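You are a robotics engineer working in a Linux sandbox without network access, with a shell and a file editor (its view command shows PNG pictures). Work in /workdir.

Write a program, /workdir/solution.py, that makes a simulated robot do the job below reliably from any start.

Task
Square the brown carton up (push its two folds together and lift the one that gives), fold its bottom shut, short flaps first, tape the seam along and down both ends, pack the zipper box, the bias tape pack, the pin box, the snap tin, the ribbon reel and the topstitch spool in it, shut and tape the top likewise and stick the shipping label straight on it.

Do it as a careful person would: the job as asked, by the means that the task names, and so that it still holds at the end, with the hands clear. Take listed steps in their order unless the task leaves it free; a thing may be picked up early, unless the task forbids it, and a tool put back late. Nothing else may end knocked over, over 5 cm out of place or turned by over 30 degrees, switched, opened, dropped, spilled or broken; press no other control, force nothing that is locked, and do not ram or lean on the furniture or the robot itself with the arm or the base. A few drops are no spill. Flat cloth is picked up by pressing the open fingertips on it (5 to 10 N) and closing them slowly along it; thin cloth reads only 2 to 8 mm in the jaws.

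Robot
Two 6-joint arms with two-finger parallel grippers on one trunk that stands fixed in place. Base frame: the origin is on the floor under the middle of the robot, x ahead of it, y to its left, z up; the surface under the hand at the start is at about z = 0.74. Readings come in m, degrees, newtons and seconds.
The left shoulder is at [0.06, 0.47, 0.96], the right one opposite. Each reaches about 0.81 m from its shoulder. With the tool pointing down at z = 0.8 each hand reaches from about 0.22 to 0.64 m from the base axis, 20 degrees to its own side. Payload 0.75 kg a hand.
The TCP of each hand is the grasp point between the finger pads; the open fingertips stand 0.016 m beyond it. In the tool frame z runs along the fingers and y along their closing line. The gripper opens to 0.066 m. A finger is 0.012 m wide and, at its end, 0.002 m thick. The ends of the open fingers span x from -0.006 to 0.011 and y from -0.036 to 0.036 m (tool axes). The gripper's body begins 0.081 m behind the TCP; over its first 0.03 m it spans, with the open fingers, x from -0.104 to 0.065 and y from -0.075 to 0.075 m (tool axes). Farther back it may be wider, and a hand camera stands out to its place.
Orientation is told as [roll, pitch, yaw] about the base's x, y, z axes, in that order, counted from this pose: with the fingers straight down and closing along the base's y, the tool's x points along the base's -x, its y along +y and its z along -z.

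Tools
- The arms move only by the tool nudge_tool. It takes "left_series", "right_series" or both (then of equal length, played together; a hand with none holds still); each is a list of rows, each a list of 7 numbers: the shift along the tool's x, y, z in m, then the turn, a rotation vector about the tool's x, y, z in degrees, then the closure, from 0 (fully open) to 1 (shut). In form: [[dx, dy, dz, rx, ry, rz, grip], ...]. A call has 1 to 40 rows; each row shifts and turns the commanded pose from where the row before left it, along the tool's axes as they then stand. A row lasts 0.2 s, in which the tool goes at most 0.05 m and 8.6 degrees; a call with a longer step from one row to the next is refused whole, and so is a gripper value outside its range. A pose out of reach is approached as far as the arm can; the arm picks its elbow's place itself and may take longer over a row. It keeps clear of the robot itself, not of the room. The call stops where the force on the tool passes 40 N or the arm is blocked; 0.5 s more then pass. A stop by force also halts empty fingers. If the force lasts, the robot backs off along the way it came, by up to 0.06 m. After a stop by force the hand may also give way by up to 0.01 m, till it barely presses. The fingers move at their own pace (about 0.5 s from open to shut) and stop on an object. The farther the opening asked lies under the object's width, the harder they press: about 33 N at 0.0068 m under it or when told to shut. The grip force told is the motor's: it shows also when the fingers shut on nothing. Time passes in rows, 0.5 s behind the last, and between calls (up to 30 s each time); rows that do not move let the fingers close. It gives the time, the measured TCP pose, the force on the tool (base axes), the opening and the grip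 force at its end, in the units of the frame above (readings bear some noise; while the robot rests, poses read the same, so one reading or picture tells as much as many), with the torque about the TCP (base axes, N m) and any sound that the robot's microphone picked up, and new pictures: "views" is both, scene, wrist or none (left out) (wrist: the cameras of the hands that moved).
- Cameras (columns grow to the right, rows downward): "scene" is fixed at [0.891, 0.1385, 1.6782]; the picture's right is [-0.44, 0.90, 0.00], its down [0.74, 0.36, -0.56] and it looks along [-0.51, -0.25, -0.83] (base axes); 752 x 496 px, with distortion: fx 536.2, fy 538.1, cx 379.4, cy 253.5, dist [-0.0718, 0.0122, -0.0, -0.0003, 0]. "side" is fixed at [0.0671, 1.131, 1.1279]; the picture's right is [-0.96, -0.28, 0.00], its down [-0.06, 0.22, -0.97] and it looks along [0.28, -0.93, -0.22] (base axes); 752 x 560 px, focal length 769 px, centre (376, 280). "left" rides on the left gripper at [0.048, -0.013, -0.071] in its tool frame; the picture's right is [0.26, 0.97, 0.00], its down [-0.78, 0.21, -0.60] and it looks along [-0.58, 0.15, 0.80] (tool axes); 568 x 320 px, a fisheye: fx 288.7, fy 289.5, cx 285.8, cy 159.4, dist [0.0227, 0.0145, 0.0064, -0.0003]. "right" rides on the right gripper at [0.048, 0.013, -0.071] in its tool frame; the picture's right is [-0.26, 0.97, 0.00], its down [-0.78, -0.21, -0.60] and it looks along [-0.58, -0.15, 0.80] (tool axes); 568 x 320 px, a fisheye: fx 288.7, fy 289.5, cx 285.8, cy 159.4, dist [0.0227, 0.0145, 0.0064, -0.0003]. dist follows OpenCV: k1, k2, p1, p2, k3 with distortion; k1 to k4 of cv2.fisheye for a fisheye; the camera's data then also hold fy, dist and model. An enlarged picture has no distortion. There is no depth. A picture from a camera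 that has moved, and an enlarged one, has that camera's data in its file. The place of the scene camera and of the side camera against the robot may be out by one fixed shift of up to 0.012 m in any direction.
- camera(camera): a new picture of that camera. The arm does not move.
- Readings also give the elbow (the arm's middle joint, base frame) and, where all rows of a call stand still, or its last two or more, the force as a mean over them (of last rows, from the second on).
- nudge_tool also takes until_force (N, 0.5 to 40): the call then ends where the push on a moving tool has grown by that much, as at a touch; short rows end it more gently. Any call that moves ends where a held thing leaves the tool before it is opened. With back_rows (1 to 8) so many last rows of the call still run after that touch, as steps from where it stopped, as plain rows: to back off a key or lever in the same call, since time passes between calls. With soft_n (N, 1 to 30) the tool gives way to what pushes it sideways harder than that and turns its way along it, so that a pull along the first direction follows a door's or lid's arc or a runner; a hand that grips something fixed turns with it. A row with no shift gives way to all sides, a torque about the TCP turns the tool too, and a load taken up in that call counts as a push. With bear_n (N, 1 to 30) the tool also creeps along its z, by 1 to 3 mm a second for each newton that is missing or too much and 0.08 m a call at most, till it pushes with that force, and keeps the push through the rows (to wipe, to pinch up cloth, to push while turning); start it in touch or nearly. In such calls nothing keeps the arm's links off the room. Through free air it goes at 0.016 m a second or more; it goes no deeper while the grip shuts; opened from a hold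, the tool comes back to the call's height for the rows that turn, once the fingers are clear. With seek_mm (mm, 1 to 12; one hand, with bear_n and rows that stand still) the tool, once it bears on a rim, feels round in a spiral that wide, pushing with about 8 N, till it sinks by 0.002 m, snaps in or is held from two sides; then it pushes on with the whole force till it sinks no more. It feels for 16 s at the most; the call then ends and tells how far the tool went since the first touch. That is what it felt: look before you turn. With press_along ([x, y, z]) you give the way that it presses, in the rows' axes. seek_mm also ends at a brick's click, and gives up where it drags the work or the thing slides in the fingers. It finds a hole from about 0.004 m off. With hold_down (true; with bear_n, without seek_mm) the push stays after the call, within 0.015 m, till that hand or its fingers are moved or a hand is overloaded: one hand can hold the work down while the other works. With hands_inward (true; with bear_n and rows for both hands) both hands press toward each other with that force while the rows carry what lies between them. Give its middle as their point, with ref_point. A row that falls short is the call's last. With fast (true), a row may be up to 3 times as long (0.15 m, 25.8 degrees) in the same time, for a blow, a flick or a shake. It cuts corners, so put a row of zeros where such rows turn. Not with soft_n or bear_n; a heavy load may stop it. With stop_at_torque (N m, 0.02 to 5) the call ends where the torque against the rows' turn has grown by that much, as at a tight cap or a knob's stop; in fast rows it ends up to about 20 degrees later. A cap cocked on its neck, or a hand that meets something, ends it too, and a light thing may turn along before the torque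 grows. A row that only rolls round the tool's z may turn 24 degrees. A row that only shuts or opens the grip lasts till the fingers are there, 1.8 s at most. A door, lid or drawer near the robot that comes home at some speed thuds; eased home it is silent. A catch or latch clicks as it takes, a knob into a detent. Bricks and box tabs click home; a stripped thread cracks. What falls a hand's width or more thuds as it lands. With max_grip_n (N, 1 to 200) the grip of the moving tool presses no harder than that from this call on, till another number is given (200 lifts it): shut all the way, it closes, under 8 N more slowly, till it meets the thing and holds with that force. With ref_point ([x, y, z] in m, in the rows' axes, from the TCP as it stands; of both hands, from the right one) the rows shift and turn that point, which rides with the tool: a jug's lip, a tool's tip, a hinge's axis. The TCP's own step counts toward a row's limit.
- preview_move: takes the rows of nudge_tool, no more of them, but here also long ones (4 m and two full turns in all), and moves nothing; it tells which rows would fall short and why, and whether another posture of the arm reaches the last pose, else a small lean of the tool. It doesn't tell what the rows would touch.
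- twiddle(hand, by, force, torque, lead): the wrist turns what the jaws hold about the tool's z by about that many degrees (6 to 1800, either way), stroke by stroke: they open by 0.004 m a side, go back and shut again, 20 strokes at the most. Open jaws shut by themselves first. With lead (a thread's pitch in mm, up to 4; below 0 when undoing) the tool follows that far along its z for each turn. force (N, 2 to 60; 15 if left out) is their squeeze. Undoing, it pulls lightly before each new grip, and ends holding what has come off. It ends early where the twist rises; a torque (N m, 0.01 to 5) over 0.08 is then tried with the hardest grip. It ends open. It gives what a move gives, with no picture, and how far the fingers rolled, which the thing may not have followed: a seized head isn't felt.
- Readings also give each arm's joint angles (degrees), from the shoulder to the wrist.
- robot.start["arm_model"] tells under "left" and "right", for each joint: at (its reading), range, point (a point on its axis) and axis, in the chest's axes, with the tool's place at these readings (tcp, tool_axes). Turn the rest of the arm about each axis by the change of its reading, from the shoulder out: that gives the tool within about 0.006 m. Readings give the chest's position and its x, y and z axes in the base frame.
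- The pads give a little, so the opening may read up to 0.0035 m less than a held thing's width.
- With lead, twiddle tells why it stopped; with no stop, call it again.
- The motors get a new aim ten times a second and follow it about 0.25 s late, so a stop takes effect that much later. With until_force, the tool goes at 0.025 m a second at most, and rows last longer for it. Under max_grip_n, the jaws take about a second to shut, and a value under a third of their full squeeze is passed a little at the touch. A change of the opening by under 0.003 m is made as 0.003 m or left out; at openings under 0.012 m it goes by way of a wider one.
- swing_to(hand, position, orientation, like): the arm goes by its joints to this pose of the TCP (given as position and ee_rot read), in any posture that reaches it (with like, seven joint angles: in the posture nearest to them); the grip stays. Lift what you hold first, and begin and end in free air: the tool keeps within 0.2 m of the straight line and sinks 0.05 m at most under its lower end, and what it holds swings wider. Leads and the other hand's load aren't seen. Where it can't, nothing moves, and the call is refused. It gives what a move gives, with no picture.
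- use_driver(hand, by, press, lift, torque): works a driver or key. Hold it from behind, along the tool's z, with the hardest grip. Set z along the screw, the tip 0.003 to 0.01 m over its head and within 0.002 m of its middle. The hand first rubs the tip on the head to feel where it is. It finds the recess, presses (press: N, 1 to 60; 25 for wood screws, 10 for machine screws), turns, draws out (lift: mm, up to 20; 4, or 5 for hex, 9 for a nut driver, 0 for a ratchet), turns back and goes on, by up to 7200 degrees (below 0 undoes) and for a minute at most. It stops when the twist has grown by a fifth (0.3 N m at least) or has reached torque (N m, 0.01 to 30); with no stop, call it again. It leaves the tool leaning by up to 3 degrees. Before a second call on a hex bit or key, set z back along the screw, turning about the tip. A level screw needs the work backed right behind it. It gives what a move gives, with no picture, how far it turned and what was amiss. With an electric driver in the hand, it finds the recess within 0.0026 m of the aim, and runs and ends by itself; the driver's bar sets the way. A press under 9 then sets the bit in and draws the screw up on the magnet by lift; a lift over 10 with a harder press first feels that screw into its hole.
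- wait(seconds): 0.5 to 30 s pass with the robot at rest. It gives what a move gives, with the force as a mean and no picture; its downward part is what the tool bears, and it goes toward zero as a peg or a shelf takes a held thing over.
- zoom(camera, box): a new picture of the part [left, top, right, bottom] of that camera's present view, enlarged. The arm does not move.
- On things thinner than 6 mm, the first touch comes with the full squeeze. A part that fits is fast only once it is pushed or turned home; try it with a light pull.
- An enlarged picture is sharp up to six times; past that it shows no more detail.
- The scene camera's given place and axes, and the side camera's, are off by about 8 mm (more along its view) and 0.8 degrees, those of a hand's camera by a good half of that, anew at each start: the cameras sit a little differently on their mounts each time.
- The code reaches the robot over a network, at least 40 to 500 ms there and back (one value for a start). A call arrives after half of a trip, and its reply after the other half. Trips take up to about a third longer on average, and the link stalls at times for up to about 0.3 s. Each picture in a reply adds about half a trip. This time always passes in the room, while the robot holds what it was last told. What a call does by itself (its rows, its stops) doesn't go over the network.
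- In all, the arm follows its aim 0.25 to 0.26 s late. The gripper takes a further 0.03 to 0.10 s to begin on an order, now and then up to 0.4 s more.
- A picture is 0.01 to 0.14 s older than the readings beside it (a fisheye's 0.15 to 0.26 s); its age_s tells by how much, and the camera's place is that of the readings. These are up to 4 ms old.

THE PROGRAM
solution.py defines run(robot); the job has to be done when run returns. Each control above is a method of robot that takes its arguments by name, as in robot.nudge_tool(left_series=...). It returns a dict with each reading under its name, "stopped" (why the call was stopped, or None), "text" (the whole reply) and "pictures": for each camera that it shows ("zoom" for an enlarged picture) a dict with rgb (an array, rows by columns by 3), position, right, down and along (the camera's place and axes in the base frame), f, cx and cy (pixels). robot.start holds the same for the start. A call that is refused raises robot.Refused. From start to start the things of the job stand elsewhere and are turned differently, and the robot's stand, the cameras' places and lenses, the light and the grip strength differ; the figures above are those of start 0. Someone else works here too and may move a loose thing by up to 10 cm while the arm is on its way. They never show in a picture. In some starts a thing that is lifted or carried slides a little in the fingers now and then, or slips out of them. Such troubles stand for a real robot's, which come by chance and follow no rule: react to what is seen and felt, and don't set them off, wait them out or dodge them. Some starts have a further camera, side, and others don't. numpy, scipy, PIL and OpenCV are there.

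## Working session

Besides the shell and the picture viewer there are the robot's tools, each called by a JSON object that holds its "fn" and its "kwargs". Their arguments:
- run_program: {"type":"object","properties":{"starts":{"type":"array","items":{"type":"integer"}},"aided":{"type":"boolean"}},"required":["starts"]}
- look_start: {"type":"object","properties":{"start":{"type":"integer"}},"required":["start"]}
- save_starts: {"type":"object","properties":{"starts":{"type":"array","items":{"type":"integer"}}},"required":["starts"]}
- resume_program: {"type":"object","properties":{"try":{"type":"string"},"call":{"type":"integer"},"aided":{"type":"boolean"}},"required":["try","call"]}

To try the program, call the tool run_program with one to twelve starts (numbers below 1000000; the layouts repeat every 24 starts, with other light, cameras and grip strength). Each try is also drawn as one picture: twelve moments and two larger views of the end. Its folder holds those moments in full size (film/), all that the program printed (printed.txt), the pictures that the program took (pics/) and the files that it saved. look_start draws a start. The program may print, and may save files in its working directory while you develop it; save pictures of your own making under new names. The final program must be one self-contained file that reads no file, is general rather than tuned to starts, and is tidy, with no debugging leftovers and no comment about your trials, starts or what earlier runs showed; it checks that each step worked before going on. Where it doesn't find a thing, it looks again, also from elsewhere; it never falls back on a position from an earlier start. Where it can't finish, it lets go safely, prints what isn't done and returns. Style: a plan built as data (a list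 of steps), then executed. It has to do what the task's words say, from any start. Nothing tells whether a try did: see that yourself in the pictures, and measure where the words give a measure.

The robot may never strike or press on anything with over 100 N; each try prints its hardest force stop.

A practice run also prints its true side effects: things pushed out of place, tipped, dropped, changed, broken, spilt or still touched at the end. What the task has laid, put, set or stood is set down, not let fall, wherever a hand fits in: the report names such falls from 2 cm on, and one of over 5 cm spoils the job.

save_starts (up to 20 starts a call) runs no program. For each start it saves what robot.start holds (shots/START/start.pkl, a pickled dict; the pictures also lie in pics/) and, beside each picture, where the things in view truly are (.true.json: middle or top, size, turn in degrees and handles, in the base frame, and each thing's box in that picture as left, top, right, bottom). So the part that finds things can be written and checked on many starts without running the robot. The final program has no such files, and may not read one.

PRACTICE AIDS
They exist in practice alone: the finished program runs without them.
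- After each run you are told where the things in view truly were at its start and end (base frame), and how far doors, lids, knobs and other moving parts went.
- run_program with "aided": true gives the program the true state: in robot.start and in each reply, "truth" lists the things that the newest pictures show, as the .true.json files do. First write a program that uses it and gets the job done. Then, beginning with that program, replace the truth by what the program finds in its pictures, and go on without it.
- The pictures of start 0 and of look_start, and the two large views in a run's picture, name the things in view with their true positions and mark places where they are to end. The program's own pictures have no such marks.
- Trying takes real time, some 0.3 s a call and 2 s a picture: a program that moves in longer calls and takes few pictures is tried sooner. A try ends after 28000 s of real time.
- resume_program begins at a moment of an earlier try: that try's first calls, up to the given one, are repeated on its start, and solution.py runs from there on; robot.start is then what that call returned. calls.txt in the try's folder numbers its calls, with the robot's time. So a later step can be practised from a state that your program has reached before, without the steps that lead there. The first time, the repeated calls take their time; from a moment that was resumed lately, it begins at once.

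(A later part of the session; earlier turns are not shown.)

```bash
cd /workdir/dev; sed -n 520,1091p job.py
```

```text
                height = np.clip(height - 0.002 * np.sign(miss), 0, 0.009)
            else:
                self.lift_fold()
        raise Setback('the carton is not squared up')

    def pinch(self, *sides):
        """Shuts the jaws on a flap."""
        self.rig.move(**{side: (None, None, 1) for side in sides}, rest=4, free=(), max_grip_n=FULL_GRIP)
        self.eyes.peek('pinched')
        if not all(0.001 < self.rig.arms[side].width < 0.007 for side in sides):
            raise Setback('the jaws missed a flap')

    def stand_up(self):
        """Pinches both short bottom flaps of the lying tube and stands it on the bench, bottom up.

        One flap is bent in between the long ones before letting go, to keep the tube square."""
        def holding(place, tilt, grip, radius=0.055, lift=0.0, steeper=0, fold=5):
            middle = place(0, 0, lift + FLAT_EDGE * sind(tilt) + 0.089 * cosd(tilt))
            B, share, poses = place.R @ rot(X * -tilt), tilt / 90, {}
            for side, end, bend, spin in (('left', -1, 20 * share, 0), ('right', 1, -fold * share, min(0, 24 * share - 8))):
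                F = rot(Z * end * bend)
                poses[side] = (middle + B @ (vec(end * HALF_LENGTH, -0.05, 0.01) - F @ Y * radius),
                               B @ F @ attitude(90, 77 + 6 * share - steeper, spin), grip)
            return poses

        rig = self.rig
        self.look_at_flat()
        start = Frame(self.flat(0.099 * cosd(self.shear) / sind(self.shear), 0, 0), self.flat.yaw)
        rig.swing(**holding(start, 25, 0, 0.14, 0.03))
        rig.move(**holding(start, 0, 0, 0.112, 0.01, steeper=7))
        rig.move(**holding(start, 0, 0), speed=0.08)
        self.pinch(*SIDES)
        path = [holding(Frame(start.toward(BENCH, share).origin, start.toward(BENCH, share ** 2).yaw), 90 * share, 1,
                        lift=0.015) for share in np.linspace(0, 1, 12)]
        rig.move(**together(path), speed=0.1, spin=25, free=())
        rig.move(**holding(BENCH, 90, 1, lift=-0.003), speed=0.04, rest=2, free=())
        rig.move(right=[holding(BENCH, 90, 1, fold=fold)['right'] for fold in (15, 30, 45, 45, 30, 20)], speed=0.1, spin=25,
                 free=())
        rig.move(**holding(BENCH, 90, 0.4, fold=20), rest=3)
        rig.move(**holding(BENCH, 90, 0.4, 0.115, steeper=-8, fold=20), speed=0.1)
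        self.carton, self.rim, self.flaps = BENCH, BOTTOM_UP, vec(0, 18, 0, -5)

    @staticmethod
    def rolled(place, roll, point, R, grip, lift=0.0):
        """A pose that is fixed to the carton, given from its middle when bottom up, as the carton is rolled over."""
        B = place.R @ rot(X * roll)
        middle = place(0, 0, lift + 0.0945 * abs(cosd(roll)) + 0.089 * abs(sind(roll)))
        return middle + B @ point, B @ R, grip

    def on_foot(self, place, roll, x, grip, lift=0.0):
        """The left jaws across the end of a long top flap, on which the carton stands while it is bottom up."""
        return self.rolled(place, roll, vec(x, 0.09, -0.0495), attitude(0, 60), grip, lift)

    def pinch_foot(self):
        """One left finger pushes the short top flap in, against the right hand; then the jaws shut on the long one."""
        def backing(gap, lift=0.0):
            return at(start(HALF_LENGTH + 0.004 + gap, 0.06, 0.088 + lift), start.R @ attitude(152, 45, 90), TIP, 1)

        rig, start = self.rig, self.carton
        rig.swing(['left'], left=self.on_foot(start, 0, -0.21, 0.25, 0.17), right=backing(0.05, 0.17))
        rig.move(left=self.on_foot(start, 0, -0.17, 0.25, 0.02), right=backing(0.03))
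        rig.move(left=self.on_foot(start, 0, -0.15, 0.25), right=backing(-0.004), speed=0.06, free=('left',))
        rig.move(left=self.on_foot(start, 0, -0.098, 0.25), right=backing(-0.012), speed=0.04, free=())
        self.pinch('left')
        rig.move(right=[backing(0.04), backing(0.06, 0.17), (vec(0.45, -0.42, 1.05), attitude(40, 30))])

    def brace_feet(self):
        """Bends a short top flap in between the long ones, so that these cannot give way under the carton.

        If a long one was in its way, the carton is first pressed on that flap and drawn off it."""
        if self.attempt:
            self.look_at_carton()
            self.slide_carton(Frame(self.carton(0, 0.022, -0.014), self.carton.yaw))
            self.look_at_carton()
        self.pinch_foot()
        self.rig.move(left=self.on_foot(self.carton, 0, -0.104, 1), speed=0.04, free=())
        self.rig.move(left=(None, None, 0.6), rest=2, free=())
        self.rig.move(left=self.on_foot(self.carton, 0, -0.17, 0.6), speed=0.06)
        self.rig.move(left=self.on_foot(self.carton, 0, -0.21, 0.6, 0.2))
        self.look_at_carton()

    # ------------------------------------------------------------ flaps

    def fold_short_flaps(self):
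        def poses(angle, lift=0.0):
            lean = np.interp(angle, (0, 90, 120), (38, 28, 18))
            aside = np.interp(angle, (0, 70), (20, 3))
            R = {'left': self.carton.R @ attitude(0, lean, -90),
                 'right': self.carton.R @ rot(Y * (lean - 12)) @ attitude(90, aside)}
            return {side: at(self.flap_point(False, end, angle, 0.055) + Z * lift, R[side], TIP, 1)
                    for side, end in (('left', -1), ('right', 1))}

        self.look_at_carton()
        self.rig.swing(**poses(-40, 0.08))
        self.rig.move(**poses(-40))
        self.rig.move(**together([poses(angle) for angle in (-10, 20, 45, 70, 90, 115)]), speed=0.1, free=())
        self.rig.move(**together([poses(angle) for angle in (90, 65, 40)] + [poses(20, 0.06)]), speed=0.12)
        self.flaps[list(SHORT)] = 57
        self.look_at_carton()
        if self.flaps[list(SHORT)].min() < 40:
            raise Setback('a short flap did not fold')

    def crease(self, end, narrowest):
        """Squeezes a short flap toward the inside of its wall."""
        def jaws(inside, height, width):
            place = self.carton(end * (0.12 - inside + width / 2), 0.012, self.rim + height)
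            return at(place, self.carton.R @ attitude(90, 12), TIP, closure(width))

        self.rig.move(right=[jaws(0.045, 0.11, OPENING), jaws(0.045, 0.06, OPENING)])
        self.rig.move(right=jaws(0.045, -0.035, OPENING), speed=0.08, free=())
        closing = [jaws(width / 2 + 0.001, -0.035, width) for width in np.linspace(0.05, narrowest, 4)]
        self.rig.move(right=closing, speed=0.02, rest=3, free=(), max_grip_n=FULL_GRIP)
        self.eyes.peek('shut')
        self.rig.move(right=jaws(0.04, -0.035, OPENING), rest=2, free=())
        self.rig.move(right=jaws(0.04, 0.11, OPENING), speed=0.12)

    def crease_short_flaps(self):
        """Creases the short flaps until they stay down by themselves."""
        for narrowest in (0.0155, 0.011, 0.008, 0.008):
            if self.flaps[list(SHORT)].min() < 85:
                self.rig.move(left=(vec(0.3, 0.24, 1.05), attitude(-50, 25)))
                for flap, end in zip(SHORT, (1, -1)):
                    if self.flaps[flap] < 85:
                        self.crease(end, narrowest)
                        self.flaps[flap] = 90
                self.look_at_carton()
        if self.flaps[list(SHORT)].min() < 80:
            raise Setback('the short flaps do not stay down')

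    def on_seam(self, height):
        """The left hand's open fingertips on both long flaps."""
        return at(self.carton(-0.04, 0, self.rim + height), self.carton.R @ attitude(-13, 40), TIP, 0)

    def on_far_flap(self, angle, lead=0.004, lift=0.0):
        R = self.carton.R @ rot(X * np.interp(angle, (-40, 20), (-25, 0))) @ attitude(-13, 40)
        return at(self.flap_point(True, 1, angle, 0.065, -0.03, lead) + Z * lift, R, TIP, 1)

    def on_near_flap(self, angle, lead=0.004, lift=0.0):
        R = self.carton.R @ attitude(105, np.interp(angle, (-30, 90), (32, 45)), 90)
        return at(self.flap_point(True, -1, angle, 0.062, 0.035, lead) + Z * lift, R, TIP, 1)

    def fold_stiff_flaps(self):
        """The right hand holds the near long flap while the left folds the far one; then the right folds its own."""
        def hold(y, height, grip):
            return self.astride(self.carton, y, height, grip)

        def outside(angle, gap, lift=0.0):
            edge = self.flap_point(True, 1, angle, FLAP, -0.03)
            return at(edge + self.carton.R @ vec(0, gap - 0.002, lift - 0.022), far(angle)[1], TIP, 1)

        rig, far, near = self.rig, self.on_far_flap, self.on_near_flap
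        spread = max(0, -self.flaps[list(LONG)].mean()) * (self.flaps[list(LONG)].mean() < -6)
        reach = HALF_WIDTH + FLAP * sind(spread)
        depth = FLAP * cosd(spread) - 0.008
        rig.swing(left=outside(-spread, 0.025, 0.07), right=hold(0.012 - reach, 0.125, 0))
        rig.move(left=outside(-spread, 0.025), right=hold(0.012 - reach, depth, 0), speed=0.1)
        if spread:
            rig.move(left=[outside(-spread * share, -0.008 * (share < 1)) for share in (1, 0.6, 0.3, 0)],
                     right=[hold(0.033 - HALF_WIDTH - FLAP * sind(spread * share) + 0.008 * (share < 1),
                                 depth + (0.062 - depth) * (1 - share), 0) for share in (1, 0.6, 0.3, 0)],
                     speed=0.06, free=())
        rig.move(right=[hold(0.02 * bool(spread) - HALF_WIDTH, 0.06, 0.5), hold(-HALF_WIDTH, 0.058, 0.8)], speed=0.04, free=())
        self.pinch('right')
        start, path = self.carton, []
        for share in (0.25, 0.5, 0.75, 1):
            self.carton = start.toward(BENCH, share)
            path.append({'left': outside(0, 0.012), 'right': hold(-HALF_WIDTH, 0.058, 1)})
        rig.move(**together(path), speed=0.06, spin=20, free=())
        rig.move(left=[far(angle) for angle in (0, 20, 40, 60, 75, 90)] + [far(90, 0.024)], speed=0.1, free=())
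        rig.move(right=hold(-HALF_WIDTH, 0.058, 0.3), rest=2, free=())
        rig.move(right=hold(-HALF_WIDTH - 0.01, 0.125, 0.3))
        rig.swing(right=near(-50, -0.03, 0.085))
        rig.move(right=near(-50, -0.03, 0.02))
        rig.move(right=[near(angle) for angle in (-30, 0, 20, 40, 60, 75, 90)] + [near(90, 0.016)], speed=0.1, free=())

    def fold_long_flaps(self):
        """Folds the long flaps, at once if they were folded before; the left hand then holds both down."""
        rig, far, near = self.rig, self.on_far_flap, self.on_near_flap
        if self.attempt:
            self.look_at_carton()
        if self.flaps[NEAR] < 20:
            self.fold_stiff_flaps()
        else:
            rig.swing(left=far(20, 0, 0.06), right=near(20, 0, 0.06))
            rig.move(left=[far(angle) for angle in (20, 45, 70, 90)] + [far(90, 0.012)],
                     right=[near(angle) for angle in (20, 45, 70, 90)] + [near(90, 0.016)], speed=0.08, free=())
        self.flaps[:] = 90
        self.eyes.peek('both held')
        self.see_carton(SIDES, LONG)
        rig.move(left=[far(90, -0.004), self.on_seam(0.009)], speed=0.05, rest=2, free=())
        rig.move(left=self.on_seam(-0.02), speed=0.05, free=())
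        rig.move(right=[near(angle, -0.004) for angle in (70, 40, 0)])
        self.view(right=(self.carton(0, 0, self.rim / 2 + 0.03), 55, 45, 0.36))
        self.see_carton(SIDES, LONG)
        if self.flaps.min() < 78:
            raise Setback('the long flaps are not down')

    # ------------------------------------------------------------ turning the carton over

    def lay_on_side(self):
        rig = self.rig
        self.look_at_carton(())
        self.pinch_foot()
        rig.move(left=[self.on_foot(self.carton.toward(BENCH, share), 90 * share, -0.11, 1,
                                    0.004 * min(1, 8 * share, 8 - 8 * share)) for share in np.linspace(0, 1, 13)[1:]],
                 speed=0.1, spin=25, rest=2, free=())
        rig.move(left=(None, None, 0.6), rest=2, free=())
        rig.move(left=self.on_foot(BENCH, 90, -0.17, 0.6), speed=0.08)
        rig.move(left=(self.left.p + vec(-0.04, 0.1, 0.06),))

    def set_upright(self):
        """The left hand rolls the carton on its bottom by the free edge of the upper long flap."""
        def holding(place, roll, back, grip, lift=0.0):
            return self.rolled(place, roll, vec(-0.07 - back, HALF_WIDTH, -0.075 - back), rot(X * 180) @ attitude(0, 45),
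                               grip, lift)

        rig = self.rig
        self.view(left=(BENCH(0, -0.02, 0.12), -62, 42, 0.41), right=(BENCH(0, -0.02, 0.12), 45, 50, 0.39))
        start = self.eyes.carton(self.eyes.take(*SIDES), BENCH, vec(0, -0.044, 0.089), 90, self.flaps, 0, ())[0]
        rig.swing(left=holding(start, 90, 0.09, 0.4, 0.04))
        rig.move(left=holding(start, 90, 0.04, 0.4))
        rig.move(left=holding(start, 90, 0, 0.4), speed=0.08)
        self.pinch('left')
        rig.move(left=[holding(start.toward(BENCH, min(1, 3 * share)), 90 + 90 * share ** 1.5, 0, 1, 0.004 * (share < 1))
                       for share in np.linspace(0, 1, 12)[1:]], speed=0.1, spin=25, rest=2, free=())
        rig.move(left=(None, None, 0.6), rest=2, free=())
        rig.move(left=holding(BENCH, 180, 0.06, 0.6), speed=0.08)
        self.carton, self.rim, self.flaps = BENCH, UPRIGHT, vec(0, 0, 0, 10)

    def astride(self, place, y, height, grip):
        """The right hand from above, its jaws across the near long flap."""
        return place(0.02, y, self.rim + height), place.R @ attitude(90, 0, 90), grip

    def slide_carton(self, end):
        """Takes the open carton to a place by its near long flap."""
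        rig, start = self.rig, self.carton
        rig.swing(right=self.astride(start, -HALF_WIDTH, 0.125, 0.2))
        rig.move(right=self.astride(start, -HALF_WIDTH, 0.058, 0.2), speed=0.1)
        self.pinch('right')
        pressed = Frame((*start.origin[:2], end.origin[2]), start.yaw)
        rig.move(right=[self.astride(pressed.toward(end, share), -HALF_WIDTH, 0.058, 1) for share in (0, 0.5, 1)],
                 speed=0.06, spin=20, rest=1, free=())
        self.carton = Frame((*end.origin[:2], TABLE), end.yaw)
        rig.move(right=self.astride(self.carton, -HALF_WIDTH, 0.058, 0.4), rest=2, free=())
        rig.move(right=self.astride(self.carton, -HALF_WIDTH, 0.125, 0.4))

    def centre_carton(self):
        for _ in range(3):
            self.look_at_carton()
            if self.carton.gap(BENCH) < 0.012 and abs(self.carton.yaw - BENCH.yaw) < 3:
                return
            self.slide_carton(BENCH)
        raise Setback('the carton does not slide to its place')

    def spread_long_flaps(self):
        """Bends the long flaps outward, so that the hand fits into the carton."""
        def hooks(share, off, lift=0.0):
            return {side: at(self.flap_point(True, wall, start - (90 + start) * share, 0.06, -0.01 * wall, off) + Z * lift,
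                             self.carton.R @ R, TIP, 1)
                    for side, wall, start, R in (('left', 1, self.flaps[FAR], attitude(-5, 41)),
                                                 ('right', -1, self.flaps[NEAR], attitude(90, 10, 90)))}
< truncated lines 262-292 >
...t is first drawn nearer by its roll."""
        rig = self.rig
        for _ in range(5):
            self.look_at_gun()
            place, hub = self.gun(*GUN_GRIP), self.gun(*GUN_HUB)
            bearing, too_far = self.right.bearing(place), np.linalg.norm((place - self.right.shoulder)[:2]) - 0.545
            if too_far > 0:
                rim = hub + rot(Z * self.right.bearing(hub)) @ X * 0.024
                shift = self.draw_near('right', rim, closure(0.016), min(0.12, too_far + 0.07))
                self.gun = Frame(self.gun.origin + shift, self.gun.yaw)
                continue
            yaw = bearing + np.clip((self.gun.yaw - bearing) % 360, 11, 349)
            self.gun = Frame(place - rot(Z * yaw) @ GUN_GRIP, yaw)
            R = self.gun.R @ GUN_TO_TOOL
            rig.swing(right=(place + Z * 0.12, R, 0))
            rig.move(right=(place + Z * 0.06, R))
            rig.move(right=(place, R), speed=0.08)
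            rig.settle(right=(place, R))
            rig.move(right=(None, None, 1), rest=4, free=(), max_grip_n=FULL_GRIP)
            if self.holds('right', HANDLE_WIDTH):
                return
            self.release_gun()
        raise Setback('the tape gun could not be gripped')

    def release_gun(self):
        self.rig.move(right=(None, None, 0), rest=3, free=())
        self.rig.move(right=(self.right.goal[0] + Z * 0.12,))

    def move_gun_aside(self):
        """Makes room for the flat carton; the gun goes back to its own place after its first use."""
        aside = max(GUN_ASIDE, self.gun_home.origin[1] - 0.11)
        if self.gun.origin[1] > aside + 0.02:
            self.grip_gun()
            self.gun = Frame((self.gun.origin[0], aside, self.gun.origin[2]), self.gun.yaw)
            self.rig.move(right=(self.gun(*GUN_GRIP),), speed=0.1, free=())
            self.release_gun()
            self.look_at_gun()

    def take_gun(self):
        rig = self.rig
        self.grip_gun()
        turning, rolling = self.gun_path(self.gun)
        rig.move(right=turning[1:], speed=0.15, free=())
        self.right.weight, self.right.weight_at = 0.6, vec(0.07, -0.02, 0)
        rig.move(right=rolling[1:], speed=0.15, spin=35, free=())
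        rig.move(right=(rolling[-1][0] + Z * (self.rim - 0.08),), speed=0.15, free=())
        if not self.holds('right', HANDLE_WIDTH):
            raise Setback('the tape gun slipped from the fingers')

    def return_gun(self):
        turning, rolling = self.gun_path(self.gun_home)
        place, R = rolling[-1]
        self.rig.move(right=[(vec(0.43, -0.25, TABLE + self.rim + 0.26),), (place + Z * (self.rim - 0.03), R),
                             (place + Z * 0.02, R)], speed=0.15, free=())
        self.rig.move(right=[(p + Z * 0.002, R) for p, R in rolling[::-1]], speed=0.15, spin=35, free=())
        self.right.weight = 0.0
        self.rig.move(right=turning[-2::-1], speed=0.15, free=())
        self.release_gun()
        self.gun = self.gun_home
        self.look_at_gun()

    def roll(self, x, z, pitch, y=0.0):
        """The roller's middle at a place by the carton's top face, the gun pitched forward by an angle.

        The grip stays close to the track on which the roller came down, or the gun would keel over in the jaws."""
        swerve = self.aside - np.clip(self.aside, self.track - 0.004, self.track + 0.004)
        G = self.carton.R @ rot(Y * pitch) @ GUN_UPRIGHT @ rot(Y * np.degrees(swerve / np.linalg.norm(self.roller)))
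        return at(self.carton(x, y + self.aside, self.rim + 0.004 + z + self.droop), G @ GUN_TO_TOOL, self.roller)

    def by_wall(self, x, z):
        """The roller by an end wall. The flatter the gun lies, the less it twists; low down there is less room for that."""
        return self.roll(x, z, np.interp(self.rim + z + self.droop, (0.057, 0.14), (50, 72) if x > 0 else (-60, -88)))

    def feel_twist(self, before=np.inf):
        """A gun that turns in the jaws holds them wider open. If a wall has just turned it, its roller hangs lower."""
        if self.right.width > before + 0.004:
            raise Setback('the tape gun slid in the fingers')
        turned, droop = self.right.width > before + 0.0003, np.interp(self.right.width, (0.022, 0.0228, 0.026), (0, 0.014, 0.036))
        self.droop = droop if turned else min(droop, self.droop)
        return turned

    def steer(self, gain, height=None):
        """Returns how far the left camera sees the roller beside the seam; a share of that is made up from now on."""
        if self.droop > 0.008:
            return 0.0
        point = self.carton.local(self.right.p + self.right.R @ self.roller)
        guess = vec(point[0] + 0.005, 0, point[2] if height is None else self.rim + height)
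        seen = self.eyes.roller(self.eyes.take('left'), self.carton, self.rim, guess,
                                self.carton.R.T @ self.right.R @ GUN_TO_TOOL.T)
        stray = 0.0 if seen is None else seen[1]
        self.aside = np.clip(self.aside - gain * stray, -0.025, 0.025)
        if height is None:
            self.track = self.aside
        return stray

    def hop(self, x, z, pitch):
        """Lifts a roller that runs astray, and sets it down on the seam again."""
        self.rig.move(right=self.roll(x, 0.028, pitch), speed=0.04, free=())
        self.steer(0.8)
        self.rig.move(right=[self.roll(x, 0.028, pitch), self.roll(x, z, pitch)], speed=0.04, free=())

    def dab(self, end, x, z, gentle):
        """Presses the roller on an end wall until tape is heard to come off the roll, or until arm or grip give."""
        deeper, firmness = 0.0, 0.018 if gentle else 0.024
        for _ in range(3):
            width = self.right.width
            self.rig.move(right=self.by_wall(x - end * deeper, z), speed=0.05, rest=1, free=())
            stuck, turned = self.rig.heard('rip'), self.feel_twist(width)
            lag = end * (self.carton.local(self.right.p + self.right.R @ self.roller)[0] - x) + deeper
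            self.eyes.peek(f'dab {deeper:.3f} {z:.3f} lag {lag:.3f} w {self.right.width:.4f}')
            if stuck or lag > firmness - 0.002 or (turned and gentle):
                break
            deeper += min(0.01, firmness - lag)
        return stuck

    def tape_wall(self, end, x, back, heights):
        """Dabs the tape on an end wall at each height; once more, and harder, if too little of it came off the roll."""
        for gentle in (True, False)[self.attempt > 0:]:
            stuck = 0
            for z in heights:
                self.rig.move(right=self.by_wall(x + end * back, z + 0.004), speed=0.08, free=())
                stuck += self.dab(end, x, z, gentle)
                self.rig.move(right=self.by_wall(x + end * back, z), speed=0.06, free=())
            if stuck >= 3:
                return

    def lay_tape(self):
        """Up the far end wall, along the seam and down the near one, while the left hand holds the flaps."""
        rig, self.track, self.aside, self.droop = self.rig, 0.0, 0.0, 0.0
        rig.move(right=[self.roll(0.2, 0.03, 0, -0.08), self.roll(0.13, 0.035, 20), self.roll(0.11, 0.035, 40)],
                 speed=0.12, free=())
        self.steer(0.8)
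        rig.move(right=[self.roll(0.152, 0.03, 45), self.by_wall(0.15, -0.025)], speed=0.12, free=())
        self.tape_wall(1, 0.113, 0.034, (-0.041, -0.028, -0.014, 0, 0.014))
        rig.move(right=[self.roll(0.135, 0.04, 45), self.roll(0.112 - 0.8 * self.droop, 0.04, 42)], speed=0.05, free=())
        self.steer(0.8)
        for x, z, pitch in ((0.111, 0, 36), (0.1, -0.006, 24), (0.08, -0.008, 8), (0.05, -0.009, -5), (0.02, -0.01, -18)):
            rig.move(right=self.roll(x - 0.8 * self.droop, z - 0.5 * self.droop, pitch), speed=0.04, free=())
            self.feel_twist()
            if pitch < 30:
                self.droop = 0.0
                if abs(self.steer(0.7, 0.016)) > 0.0055 and pitch < 10:
                    self.hop(x, z, pitch)
        R = self.carton.R @ attitude(-47, 50)
        rig.move(left=[self.on_seam(0.045), at(self.carton(-0.04, 0.06, self.rim + 0.045), R, TIP, 1)], speed=0.08)
        rig.move(left=at(self.carton(-0.028, 0.062, self.rim - 0.036), R, TIP, 1), speed=0.05, free=())
        self.aside += (0.005, 0.011, -0.003, 0.005)[self.attempt]
        rig.move(right=self.roll(-0.05, -0.016, -26), speed=0.04, free=())
        self.eyes.peek('three quarters')
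        rig.move(right=[self.roll(-0.11, -0.018, -30), self.roll(-0.135, -0.016, -34)], speed=0.04, free=())
        self.eyes.peek('end')
        self.aside += 0.004
        rig.move(right=[self.roll(-0.15, -0.005, -46), self.roll(-0.155, 0.004, -60)], speed=0.04, free=())
        self.tape_wall(-1, -0.112, 0.04, (0.01, -0.004, -0.018, -0.032, -0.044))
        rig.move(right=[self.roll(-0.16, -0.04, -60), self.roll(-0.17, -0.04, -35), self.roll(-0.18, 0.1, -10)],
                 speed=0.08, free=())
        rig.move(left=[at(self.carton(-0.04, 0.08, self.rim + 0.05), R, TIP, 1), (vec(0.42, 0.25, 1.05), R)], speed=0.15)

    def check_tape(self):
        """Counts the spots of the seam, and of the end walls below it, that are seen without tape."""
        pictures = self.look_at_carton(())
        self.view(left=(self.carton(-HALF_LENGTH, 0, self.rim - 0.02), self.carton.yaw - 25, 45, 0.28),
                  right=(self.carton(HALF_LENGTH, 0, self.rim - 0.02), self.carton.yaw + 145, 40, 0.26))
        pictures += self.eyes.take(*SIDES)
        across = self.carton.R @ Y
        top = self.eyes.taped(pictures, np.array([self.carton(x, 0, self.rim + 0.004) for x in np.linspace(-0.108, 0.108, 12)]),
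                              across, Z)
        legs = np.array([self.eyes.taped(pictures, np.array([self.carton(end * 0.124, 0, self.rim - z) for z in (0.012, 0.028, 0.044)]),
                                         across, self.carton.R @ X * end) for end in (1, -1)])
        self.eyes.note(f'tape {top.round(1)} legs {legs[0].round(2)} {legs[1].round(2)}')
        bare = np.sum(top < 0.2) + np.sum(legs < 0.11)
        if bare > (0, 2, 4, 6)[self.attempt]:
            raise Setback('the tape has gaps')
        if bare:
            print('Not quite done: the tape is short at an end.')

    # ------------------------------------------------------------ label

    def stick_label(self):
        rig = self.rig
        label = self.label = self.look_at_tool('left', 'label', self.label, self.label.yaw - 10, 55, 0.24)
        R = attitude(label.yaw, 72, -90)
        rig.swing(left=(label(-0.057, 0, 0.05) - R[:, 2] * 0.06, R, 0.55))
        rig.move(left=(label(-0.085, 0, 0.008), R))
        self.eyes.peek('label', 'left')
        rig.move(left=(label(-0.055, 0, 0.003), R), speed=0.06)
        rig.move(left=(None, None, 1), rest=4, free=(), max_grip_n=FULL_GRIP)
        rig.move(left=[(label(-0.055, 0, 0.03), R), (label(-0.045, 0, 0.07), R), (label(-0.045, 0, 0.14), R)],
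                 speed=0.06, free=())
        top = Frame(self.carton(0, 0.036, self.rim + 0.004), self.carton.yaw)
        R = top.R @ attitude(0, 72, -90)
        press = top.R @ attitude(90, 35)
        rig.move(left=(top(-0.042, 0, 0.1), R), speed=0.12)
        self.eyes.peek('over', *SIDES)
        rig.swing(right=at(top(0.04, -0.05, 0.09), press, TIP, 0))
        rig.move(left=(top(-0.042, 0, 0.07), R), speed=0.06)
        rig.move(left=[(top(-0.042, 0, 0.056), R), (top(-0.05, 0, 0.035), R), (top(-0.054, 0, 0.02), R)], speed=0.03)
        rig.move(right=[at(top(0.035, 0, 0.05), press, TIP, 1), at(top(0.035, 0, -0.012), press, TIP, 1)],
                 speed=0.06, free=())
        rig.move(left=(None, None, 0.75), rest=2)
        rig.move(left=[(top(-0.09, 0, 0.025), R), (top(-0.14, 0.02, 0.08), R)], speed=0.05)
        rig.move(right=at(top(0.035, 0, 0.02), press, TIP, 1), speed=0.06)
        for x in (0.015, -0.005, -0.025, -0.045):
            rig.move(right=[at(top(x, 0, z), press, TIP, 1) for z in (0.02, -0.012, -0.012, 0.02)], speed=0.06)
        rig.move(right=at(top(0, -0.03, 0.1), press, TIP, 1))

    def check_label(self):
        pictures = self.look_at_carton(())
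        label = self.eyes.stuck_label(pictures, Frame(self.carton(0, 0.036, self.rim + 0.004), self.carton.yaw))
        if not label or abs(label.yaw - self.carton.yaw) > 10:
            raise Setback('the label is not straight on the carton')

    # ------------------------------------------------------------ working through the plan

    def let_go(self):
        """Puts down what the hands hold and draws them back."""
        self.rig.regain()
        if self.right.weight and self.right.width > 0.012:
            self.rig.move(right=(self.right.p + Z * 0.08,), speed=0.08, free=())
            self.return_gun()
        self.right.weight = 0.0
        for side, arm in self.rig.arms.items():
            if arm.grip == 1 and arm.width > 0.012:
                self.rig.move(**{side: (vec(*arm.p[:2], TABLE + 0.022),)}, until_force=8)
            if arm.grip == 1:
                self.rig.move(**{side: (None, None, closure(arm.width + 0.02))}, rest=3)
            self.rig.move(**{side: (arm.p - 0.06 * arm.R[:, 2],)}, speed=0.08)
        self.rise()

    def do(self, name, *arguments):
        getattr(self, name)(*arguments)

    def carry_out(self, stage):
        """Does the steps of a stage in turn; after a setback it lets go and begins the stage anew."""
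        for self.attempt in range(TRIES):
            try:
                for step in stage:
                    self.do(*step)
                return True
            except Exception as setback:
                print(f'Setback in "{describe(step)}": {setback}')
                self.eyes.note(None)
            for _ in range(2):
                    self.let_go()
                    break
        return False


# ---------------------------------------------------------------- the plan: stages, each a list of steps

SHORT_FLAPS = [[('fold_short_flaps',)], [('crease_short_flaps',)]]
SHUT_AND_TAPE = [('fold_long_flaps',), ('take_gun',), ('lay_tape',), ('return_gun',), ('check_tape',)]
PLAN = [[('survey',)],
        [('clear_table',), ('move_gun_aside',)],
        [('square_up',), ('stand_up',)],
        *SHORT_FLAPS,
        [('brace_feet',)],
        [('crease_short_flaps',)],
        SHUT_AND_TAPE,
        [('lay_on_side',)],
        [('set_upright',)],
        [('centre_carton',), ('spread_long_flaps',)],
        *[[('pack', name)] for name in SLOTS],
        *SHORT_FLAPS,
        SHUT_AND_TAPE,
        [('stick_label',), ('check_label',)]]


def describe(step):
    return ' '.join(step).replace('_', ' ')


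def run(robot):
    rig = Rig(robot)
    job = Job(rig, Eyes(rig))
    for index, stage in enumerate(PLAN):
        if not job.carry_out(stage):
            print('Not done:', ', '.join(describe(step) for rest in PLAN[index:] for step in rest))
            return
    print('The carton is packed, taped and labelled.')
```

```bash
cd /workdir/dev; sed -n 60,250p eyes.py
```

```text
    def aim(self, picture):
        """Sets a picture's camera by what is now known of the errors. Returns how it sways with their doubt."""
        arm, hand = self.rig.arms[picture.side], SIDES.index(picture.side)
        p, R, q = arm.corrected(*picture.told)
        R = R @ rot(self.errors[hand, 6:])
        picture.place, picture.axes = p + R @ self.mounts[picture.side][0], R @ self.mounts[picture.side][1]
        on_mount = np.vstack([R, np.radians(np.cross(R.T, picture.place - p)).T])
        return np.hstack([self.levers(arm, q, picture.place), on_mount]) @ self.doubt[9 * hand:9 * hand + 9]

    def fit(self, pictures, solids, posing, guess, spread):
        sway = np.hstack([np.vstack([self.aim(picture) for picture in pictures]), block_diag(*[CAMERA_PLAY] * len(pictures))])
        return Fit(pictures, solids, posing, guess, spread, sway.reshape(len(pictures), 6, -1))

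    def learn(self, fit):
        shared = slice(fit.count, fit.count + self.errors.size)
        self.errors += (self.doubt @ fit.state[shared]).reshape(2, 9)
        self.doubt = self.doubt @ np.linalg.cholesky(np.linalg.inv(fit.information + np.eye(len(fit.state)))[shared, shared])
        for errors, arm in zip(self.errors, self.rig.arms.values()):
            arm.offsets = errors[:6].copy()
            arm.p, arm.R, arm.q = arm.corrected(*arm.told)

    def accept(self, fit, what):
        quality, count = fit.quality()
        self.last = fit
        if quality < 0.5 or count < 20:
            raise Setback(f'{what} is not seen clearly')
        if quality > 0.7:
            self.learn(fit)

    def search(self, pictures, colour, height, pattern, yaws):
        """Slides and turns a pattern of weights over a plan of where a colour is. Returns where it matches best."""
        def grid(xs, ys, z):
            return np.stack(np.meshgrid(xs, ys, [z], indexing='ij'), axis=-1)[:, :, 0]

        points, plan = grid(np.arange(0.1, 0.85, 0.005), np.arange(-0.7, 0.5, 0.005), TABLE + height), 0
        for picture in pictures:
            self.aim(picture)
            plan += picture.read((2 * picture.share(colour) - 1) * picture.clear, picture.project(points))
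        around = grid(*[np.arange(-66, 67) * 0.005] * 2, 0)
        scores = np.array([cv2.filter2D(plan.clip(-1, 1), -1, np.float32(pattern(around @ rot(Z * yaw)))) for yaw in yaws])
        turn, row, column = np.unravel_index(scores.argmax(), scores.shape)
        return Frame(points[row, column], yaws[turn])

    # ------------------------------------------------------------ loose things

    def fit_things(self, pictures, places):
        def posing(numbers):
            return [(vec(x, y, place.origin[2]), rot(Z * yaw))
                    for (name, place), (x, y, yaw) in zip(places.items(), numbers.reshape(-1, 3)) for _ in SHAPES[name]]

        return self.fit(pictures, [solid for name in places for solid in SHAPES[name]], posing,
                        np.ravel([(*place.origin[:2], place.yaw) for place in places.values()]), (0.015, 0.015, 12) * len(places))

    def try_place(self, pictures, name, guess):
        """Fits a thing's shape near a guess. Returns how surely it is there, and its place."""
        pictures = [picture for picture in pictures if picture.shows(guess.origin)] or pictures
        distance = np.linalg.norm(pictures[0].place - guess.origin)
        fit = self.fit_things(pictures, {name: guess}).settle(min(40, int(7 / distance)))
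        quality, count = fit.quality()
        self.last = fit
        return quality * count / (count + 12), Frame((*fit.numbers[:2], guess.origin[2]), fit.numbers[2])

    def guesses(self, pictures, name, level):
        """Places for a thing, from the patches of its colour."""
        if name == 'label':
            yield self.search(pictures, 'bright', level - TABLE, lambda points: np.select(
                [beyond(points, 0, 0.057, 0.046) < 0, beyond(points, 0.026, 0.059, 0.06) < 0], [0.7, -1]), range(-42, 43, 6))
            return
        solid = SHAPES[name][0]
        middle, extent = solid.corners.mean(axis=0), np.ptp(solid.corners, axis=0)
        for picture in pictures:
            self.aim(picture)
            for outline in picture.patches(solid.colour):
                centre, size, yaw = cv2.minAreaRect(np.float32(picture.on_level(outline, level + middle[2])[:, :2]))
                patch = Frame((*centre, level), wrap(yaw + 90 * (size[1] > size[0]), 180))
                if 0.45 * extent[:2].max() < max(size) < 1.3 * np.linalg.norm(extent) and 0.1 < centre[0] < 0.9:
                    for turn in (0, 180)[:1 + (name == 'tape gun')]:
                        yield Frame(Frame(patch.origin, patch.yaw + turn)(*-middle[:2], 0), patch.yaw + turn)

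    def thing(self, pictures, name, expected=None):
        """The place of a thing, looked for first where it is expected; None if it is not seen."""
        tries = [self.try_place(pictures, name, expected)] if expected else []
        tries = [(sureness + 0.1 * (place.gap(expected) < 0.004), place) for sureness, place in tries]
        if not tries or tries[0][0] < 0.55:
            level = expected.origin[2] if expected else TABLE + RAISED.get(name, 0)
            tries += [self.try_place(pictures, name, guess) for guess in self.guesses(pictures, name, level)]
        sureness, place = max(tries, key=lambda result: result[0], default=(0, None))
        self.sure = sureness
        return place if sureness > 0.42 else None

    def layout(self, pictures):
        """The places of all loose things that are seen."""
        places = {name: place for name in SHAPES if (place := self.thing(pictures, name))}
        if places:
            fit = self.fit_things(pictures, places).settle(12)
            self.learn(fit)
            places = {name: Frame((x, y, place.origin[2]), yaw)
                      for (name, place), (x, y, yaw) in zip(places.items(), fit.numbers.reshape(-1, 3))}
        return places

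    def is_bare(self, pictures, spot, radius):
        """Whether nothing but table top is seen around a spot."""
        points = spot + radius * np.array([(x, y, 0) for x in np.linspace(-1, 1, 13) for y in np.linspace(-1, 1, 13)])
        seen = plain = 0
        for picture in pictures:
            pixels = picture.project(points[None])
            clear = picture.read(picture.clear, pixels)
            top = np.maximum(picture.share('white'), picture.share('wood')) * (picture.value > 75)
            seen, plain = seen + clear, plain + clear * picture.read(top, pixels)
        return np.mean(seen > 0.5) > 0.5 and np.sum(plain < 0.3 * seen) < 4

    # ------------------------------------------------------------ the carton

    def fit_flat(self, pictures, flat, shear):
        def posing(numbers):
            x, y, yaw, opened = numbers[:4]
            place = Frame((x, y, TABLE), yaw)
            return carton_poses(place(0.085 * cosd(opened), 0, 0.004 + 0.085 * sind(opened)), place.R @ rot(X * 90), opened,
                                numbers[4:], np.zeros(4))

        return self.fit(pictures, CARTON_SOLIDS, posing, (*flat.origin[:2], flat.yaw, shear, 0, 0, 0, 0),
                        (0.02, 0.02, 5, 8 if shear > 5 else 2, 1, 2, 2, 2))

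    def flat(self, pictures, expected, shears):
        """The place of the lying carton's lower wall, and how far the carton stands open."""
        def pattern(points):
            out = beyond(points, 0.085, 0.207, 0.134)
            return np.select([out < -0.025, out < 0, out < 0.025], [0.3, 1, -1])

        places = [self.search(pictures, 'brown', 0.008, pattern, range(-135, -44, 3))] + [expected] * bool(expected)
        fit = max((self.fit_flat(pictures, place, shear).settle(30) for place in places for shear in shears), key=Fit.score)
        self.accept(fit, 'the lying carton')
        return Frame((*fit.numbers[:2], TABLE), fit.numbers[2]), fit.numbers[3]

    def carton(self, pictures, expected, middle, roll, flaps, lower, loose):
        """The place of the squared carton, the angle between its walls, and how far its upper flaps are folded in.

        The flaps named by `loose` may be far from the angles given."""
        def posing(numbers):
            place = Frame((*numbers[:2], TABLE), numbers[2])
            return carton_poses(place(*middle), place.R @ rot(X * roll), numbers[3], numbers[4:], [lower] * 4)

        def fit_at(place):
            return self.fit(pictures, CARTON_SOLIDS, posing, (*place.origin[:2], place.yaw, 90, *flaps),
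                            (0.015, 0.015, 5, 3, *[7 if index in loose else 1.5 for index in range(4)])).settle(30)

        fit = fit_at(expected)
        if fit.quality()[0] < 0.75:
            tries = np.random.default_rng(0).uniform(-1, 1, (16, 3)) * (0.07, 0.07, 18)
            fit = max([fit] + [fit_at(Frame(expected(x, y, 0), expected.yaw + turn)) for x, y, turn in tries], key=Fit.score)
        for index in loose:
            fit.sweep(4 + index, [fit.numbers[4 + index], *range(-60, 125, 3)])
        self.accept(fit.settle(8), 'the carton')
        return Frame((*fit.numbers[:2], TABLE), fit.numbers[2]), fit.numbers[3], fit.numbers[4:]

    def roller(self, pictures, carton, rim, point, G):
        """Where the gun's roller is against the shut carton, given a guess of that and of the gun's axes; or None."""
        def posing(numbers):
            place = Frame((*numbers[:2], TABLE), numbers[2])
            gun = place(*numbers[3:6]), place.R @ rot((*numbers[6:], 0)) @ G
            return carton_poses(place(0, 0, rim - 0.0495), place.R, 89, [90] * 4, [90 * (rim < 0.15)] * 4) + [gun] * 3

        fit = max((self.fit(pictures, CARTON_SOLIDS + TAPE_SOLIDS, posing,
                            (*carton.origin[:2], carton.yaw, *point + Y * aside, 200 * aside, 0),
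                            (0.008, 0.008, 2, 0.02, 0.008, 0.004, 3, 8)).settle(24) for aside in (-0.024, -0.012, 0, 0.012)),
                  key=Fit.score)
        self.last = fit
        contour = fit.contours(3)[0]
        self.sure = contour.support[contour.owner >= len(CARTON_SOLIDS)].mean()
        return fit.numbers[3:6] if self.sure > 0.3 else None

    def stuck_label(self, pictures, expected):
        """The place of the label on the carton; None if it is not there."""
        fit = self.fit(pictures, STUCK_LABEL, lambda numbers: [(vec(*numbers[:2], expected.origin[2]), rot(Z * numbers[2]))],
                       (*expected.origin[:2], expected.yaw), (0.015, 0.015, 10)).settle(30)
        self.last = fit
        return Frame((*fit.numbers[:2], expected.origin[2]), fit.numbers[2]) if fit.quality()[0] > 0.5 else None

    def taped(self, pictures, points, across, outward):
        """For each point on the carton, how much richer in colour it is than the card on both sides; nan if unseen."""
        band = points[:, None] + across * vec(-0.014, -0.009, 0.009, 0.014, -0.046, -0.038, 0.038, 0.046)[:, None]
        gains = np.full(len(points), np.nan)
        for picture in pictures:
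            self.aim(picture)
            pixels = picture.project(band)
            seen = (picture.read(picture.clear, pixels) > 0.9) & (unit(picture.place - points.mean(axis=0)) @ outward > 0.3)
            richness = np.where(seen, picture.read(picture.richness, pixels), np.nan)
            for index in np.flatnonzero(seen[:, :4].all(axis=1) & seen[:, 4:].any(axis=1)):
                gains[index] = np.fmax(gains[index], np.median(richness[index, :4]) - np.nanmedian(richness[index, 4:]))
        return gains
```

```bash
cd /workdir/dev; cat t_chk.py; cat cr.py; grep -n "def \|^class " core.py; sed -n '/def slack/,/def reaches/p;/def reaches/,/^$/p' core.py; sed -n '/    def move/,/    def settle/p' core.py
```

```text
from cr import *
def job(a):
    k,n,rim=a; r=CR(f'085_start{k}'); e=r.eyes; i=r.index(n); P=r.take(i-3,i-2)
    c=e.carton(P,Frame(BENCH(.02,0,0),-44),Z*(rim-.0495),0,[90]*4,90*(rim==UPRIGHT),())[0]
    P+=r.take(i-1,i); ac=c.R@Y
    top=e.taped(P,np.array([c(x,0,rim+.004) for x in np.linspace(-.108,.108,12)]),ac,Z)
    legs=[e.taped(P,np.array([c(end*.124,0,rim-z) for z in (.004,.012,.02,.028,.036,.044,.052,.06,.07)]),ac,c.R@X*end) for end in (1,-1)]
    l=BENCH.local(c.origin)*1000
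    return f'{k}:{n} at {l[0]:.0f},{l[1]:.0f},{c.yaw+47:.0f} top {np.nanmin(top):.2f} far {legs[0]} near {legs[1]}'
B,U=BOTTOM_UP,UPRIGHT
import multiprocessing as mp
L=[(25,366,B),(25,469,B),(25,876,U),(25,975,U),(30,373,B),(34,397,B),(31,362,B),(31,475,B),(31,858,U),(33,425,B),(33,799,U),(24,342,B),(26,364,B)]
for k in (27,29,32,35):
    r=CR(f'085_start{k}'); ns=[n for n,f in zip(r.nums,r.fs) if f.endswith('right') and (d:=json.load(open(f+'.json')))['along'][1]>.4 and d['along'][0]<.25]
    L+=[(k,n,rim) for n,rim in zip(ns,(B,U))]
with mp.Pool(2) as p: print('\n'.join(p.map(job,L)))
"""offline rig for the pictures of a clean run"""
import sys,glob,json,os,pickle
sys.path.insert(0,'/workdir/dev')
from job import *
np.set_printoptions(precision=2,suppress=True,linewidth=190)
S=pickle.load(open('/workdir/shots/0/start.pkl','rb'))
MOUNT={}
for h in SIDES:
    a=Arm(h); a.read(S); d=S['pictures'][h]; MOUNT[h]=((np.array(d['position'])-a.told[0])@a.told[1],a.told[1].T@np.c_[d['right'],d['down'],d['along']])
class CR:
    def __init__(s,run):
        s.fs=sorted((f[:-4] for f in glob.glob(f'/workdir/runs/{run}/pics/*.png') if 'left' in f or 'right' in f),key=lambda f:int(os.path.basename(f).split('_')[0]))
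        s.nums=[int(os.path.basename(f).split('_')[0]) for f in s.fs]
        s.arms={h:Arm(h) for h in SIDES}; s.left,s.right=s.arms.values(); s.pics={}
        s.load(0); s.load(1); s.reply=dict(pictures=dict(s.pics)); s.eyes=Eyes(s)
    def load(s,i):
        f=s.fs[i]; h=f.split('_')[-1]; d=json.load(open(f+'.json')); d['rgb']=cv2.imread(f+'.png')[...,::-1].copy(); s.pics[h]=d
        R=Rotation.from_matrix(np.c_[d['right'],d['down'],d['along']]@MOUNT[h][1].T).as_matrix(); p=d['position']-R@MOUNT[h][0]
        a=s.arms[h]; q=a.solve(p,R)
        if abs(q[3])>135: q=wrap(other_wrist(q))
        a.told=(p,R,q); a.p,a.R,a.q=a.corrected(*a.told); a.width=.066; return h
    def call(s,name,camera): return dict(pictures=s.pics)
    def take(s,*idx): return s.eyes.take(*[s.load(i) for i in idx])
    def index(s,n): return s.nums.index(n)
12:def vec(*values):
16:def unit(v):
20:def rot(vector):
25:def rotvec(matrix):
29:def sind(angle):
33:def cosd(angle):
37:def wrap(angle, period=360.0):
41:def attitude(heading, lean, spin=0.0):
48:class Frame:
51:    def __init__(self, origin, yaw):
54:    def __call__(self, x, y, z):
57:    def local(self, points):
60:    def toward(self, other, share):
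63:    def gap(self, other):
66:    def clearance(self, size, points):
87:class Setback(Exception):
91:def other_wrist(q):
95:class Arm:
98:    def __init__(self, side):
106:    def read(self, reply):
114:    def corrected(self, p, R, q):
119:    def chain(self, q):
132:    def joints(self, p, R, near=None):
149:    def bearing(self, place):
152:    def slack(self, p, R):
156:    def reaches(self, p, R):
160:    def lag(self, q, way):
168:    def rebase(self):
176:    def solve(self, p, R, near=None):
185:    def command(self, p, R):
193:def between(a, b, share):
197:def together(poses):
201:def row_count(a, b, shift, turn):
206:class Rig:
209:    def __init__(self, robot):
218:    def note(self, reply):
223:    def heard(self, sound):
226:    def call(self, name, **arguments):
229:    def move(self, left=None, right=None, **options):
236:    def follow(self, paths, speed=0.2, spin=38.0, free=SIDES, rest=0, **options):
273:    def regain(self):
279:    def swing(self, flipped=(), **poses):
290:    def add_rows(self, rows, aims):
300:    def settle(self, within=0.002, tries=3, **poses):
    def slack(self, p, R):
        """How much farther out the wrist could be at this pose."""
        return WRIST_REACH - np.linalg.norm(p - HAND * R[:, 2] - self.shoulder)

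    def reaches(self, p, R):
    def reaches(self, p, R):
        q = self.joints(p, R)
        return self.slack(p, R) > 0.004 and (q > JOINT_MIN).all() and (q < JOINT_MAX - 1).all()

    def move(self, left=None, right=None, **options):
        """Waypoints are (place, axes, closure); None or a missing entry keeps the value before."""
        paths = {side: path if isinstance(path, list) else [path]
                 for side, path in zip(SIDES, (left, right)) if path is not None}
        for _ in range(6):
            paths = paths and self.follow(paths, **options)

    def follow(self, paths, speed=0.2, spin=38.0, free=SIDES, rest=0, **options):
        """`free` names the hands that end in free air. Returns what is left of the paths if the jaws ran empty."""
        rows, marks = {side: [] for side in paths}, []
        played = next(iter(rows.values()))
        for index in range(max(map(len, paths.values()))):
            starts, ends = {}, {}
            for side, path in paths.items():
                arm = self.arms[side]
                p, R, grip = (*path[min(index, len(path) - 1)], None, None)[:3]
                starts[side], arm.grip = arm.goal, arm.grip if grip is None else float(grip)
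                ends[side] = (arm.goal[0] if p is None else p, arm.goal[1] if R is None else R, arm.grip)
            count = max(row_count(starts[side], ends[side], speed * 0.2, spin * 0.2) for side in paths)
            for step in range(1, count + 1):
                self.add_rows(rows, {side: self.arms[side].command(*between(starts[side], ends[side], step / count))
                                     for side in paths})
            marks.append((len(played), ends))
        for _ in range(rest):
            self.add_rows(rows, {side: self.arms[side].aim for side in paths})
        for first in range(0, len(played), CALL_ROWS):
            series = {side + '_series': rows[side][first:first + CALL_ROWS] for side in paths}
            self.note(self.call('nudge_tool', views='none', **series, **options))
            if stopped := self.reply['stopped']:
                break
        for side in paths:
            arm = self.arms[side]
            if stopped or side in free:
                arm.rebase()
            if stopped:
                arm.aim = arm.told[:2]
            arm.sent = arm.aim
        if stopped and 'left the tool' in stopped and not self.right.weight:
            done = first + int((re.findall(r'row (\d+)', stopped) or [CALL_ROWS])[0])
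            return together([ends for count, ends in marks if count >= done] or [marks[-1][1]])
        if stopped and 'until_force' not in options:
            raise Setback(stopped)
        return None

    def regain(self):
        """Forgets moves that were planned but not made."""
        for arm in self.arms.values():
            arm.rebase()
            arm.aim = arm.sent

    def swing(self, flipped=(), **poses):
        """Takes hands through free air by their joints; `flipped` names those that end with the wrist bent back."""
        ends = {side: self.arms[side].solve(*pose[:2]) for side, pose in poses.items()}
        ends = {side: wrap(other_wrist(q)) if side in flipped or abs(q[3]) > 135 else q
                for side, q in ends.items()}
        count = int(max(np.abs(q - self.arms[side].goal_q).max() for side, q in ends.items()) / 4) + 1
        paths = {side: [(*self.arms[side].chain(between_joints)[:2], (*poses[side], None)[2])
                        for between_joints in np.linspace(self.arms[side].goal_q, q, count + 1)[1:]]
                 for side, q in ends.items()}
        self.move(**paths, speed=0.24, spin=42, rest=1)

    def add_rows(self, rows, aims):
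        starts = {side: self.arms[side].aim for side in aims}
        count = max(row_count(starts[side], aims[side], ROW_SHIFT, ROW_TURN) for side in aims)
        for side, aim in aims.items():
            arm = self.arms[side]
            for step in range(1, count + 1):
                (p, R), arm.aim = arm.aim, between(starts[side], aim, step / count)
                rows[side].append([*map(float, R.T @ (arm.aim[0] - p)), *map(float, rotvec(R.T @ arm.aim[1])),
                                   arm.grip])

    def settle(self, within=0.002, tries=3, **poses):
```

```bash
cd /workdir; for s in 24 25 26 27 28 29 30 31 32 33 34 35; do echo == $s; cat runs/085_start$s/printed.txt | cut -c1-200 | head -12; done
```

```text
== 24
Setback in "pack topstitch spool": the topstitch spool slipped from the fingers
Setback in "lay tape": stopped in row 12 (right hand): the held thing left the tool; the commanded pose is now the measured one
Setback in "take gun": the tape gun is nowhere to be seen
Setback in "take gun": the tape gun is nowhere to be seen
Setback in "take gun": the tape gun is nowhere to be seen
Not done: fold long flaps, take gun, lay tape, return gun, check tape, stick label, check label
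== 25
Setback in "check tape": the tape has gaps
Setback in "lay on side": stopped in row 5 (right hand): the force on the tool passed its limit at 60 N (the readings are from after the stop); the commanded pose is now the measured one
Setback in "lay on side": stopped in row 5 (right hand): the force on the tool passed its limit at 50 N (the readings are from after the stop); the commanded pose is now the measured one
Setback in "check tape": the tape has gaps
The carton is packed, taped and labelled.
== 26
Setback in "centre carton": the carton is not seen clearly
Setback in "centre carton": the carton is not seen clearly
Setback in "centre carton": the carton is not seen clearly
Setback in "centre carton": the carton is not seen clearly
Not done: centre carton, spread long flaps, pack pin box, pack snap tin, pack ribbon reel, pack bias tape pack, pack zipper box, pack topstitch spool, fold short flaps, crease short flaps, fold long f
== 27
The carton is packed, taped and labelled.
== 28
Setback in "brace feet": the carton is not seen clearly
Setback in "brace feet": the carton is not seen clearly
Setback in "brace feet": the carton is not seen clearly
Setback in "brace feet": the carton is not seen clearly
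Not done: brace feet, crease short flaps, fold long flaps, take gun, lay tape, return gun, check tape, lay on side, set upright, centre carton, spread long flaps, pack pin box, pack snap tin, pack rib
== 29
The carton is packed, taped and labelled.
== 30
Setback in "check tape": the tape has gaps
Setback in "lay tape": stopped in row 5 (right hand): the arm was blocked; the commanded pose is now the measured one
Setback in "take gun": the tape gun is nowhere to be seen
Setback in "take gun": the tape gun is nowhere to be seen
Not done: fold long flaps, take gun, lay tape, return gun, check tape, lay on side, set upright, centre carton, spread long flaps, pack pin box, pack snap tin, pack ribbon reel, pack bias tape pack, p
== 31
Setback in "check tape": the tape has gaps
Not quite done: the tape is short at an end.
Setback in "check tape": the tape has gaps
Setback in "check tape": the tape has gaps
Setback in "lay tape": stopped in row 5 (right hand): the arm was blocked; the commanded pose is now the measured one
Setback in "lay tape": stopped in row 10 (right hand): the held thing left the tool; the commanded pose is now the measured one
Not done: fold long flaps, take gun, lay tape, return gun, check tape, stick label, check label
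== 32
Setback in "lay on side": the right arm does not reach [ 0.656 -0.204  1.009]
Setback in "lay on side": the right arm does not reach [ 0.655 -0.203  1.009]
Setback in "lay on side": the right arm does not reach [ 0.655 -0.203  1.009]
Setback in "lay on side": the right arm does not reach [ 0.655 -0.203  1.009]
Not done: lay on side, set upright, centre carton, spread long flaps, pack pin box, pack snap tin, pack ribbon reel, pack bias tape pack, pack zipper box, pack topstitch spool, fold short flaps, creas
== 33
Setback in "lay tape": stopped in row 10 (right hand): the held thing left the tool; the commanded pose is now the measured one
Not quite done: the tape is short at an end.
The carton is packed, taped and labelled.
== 34
Setback in "check tape": the tape has gaps
Setback in "lay tape": stopped in row 8 (right hand): the held thing left the tool; the commanded pose is now the measured one
Setback in "lay tape": stopped in row 5 (right hand): the arm was blocked; the commanded pose is now the measured one
Setback in "take gun": the tape gun is nowhere to be seen
Not done: fold long flaps, take gun, lay tape, return gun, check tape, lay on side, set upright, centre carton, spread long flaps, pack pin box, pack snap tin, pack ribbon reel, pack bias tape pack, p
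== 35
The carton is packed, taped and labelled.
```

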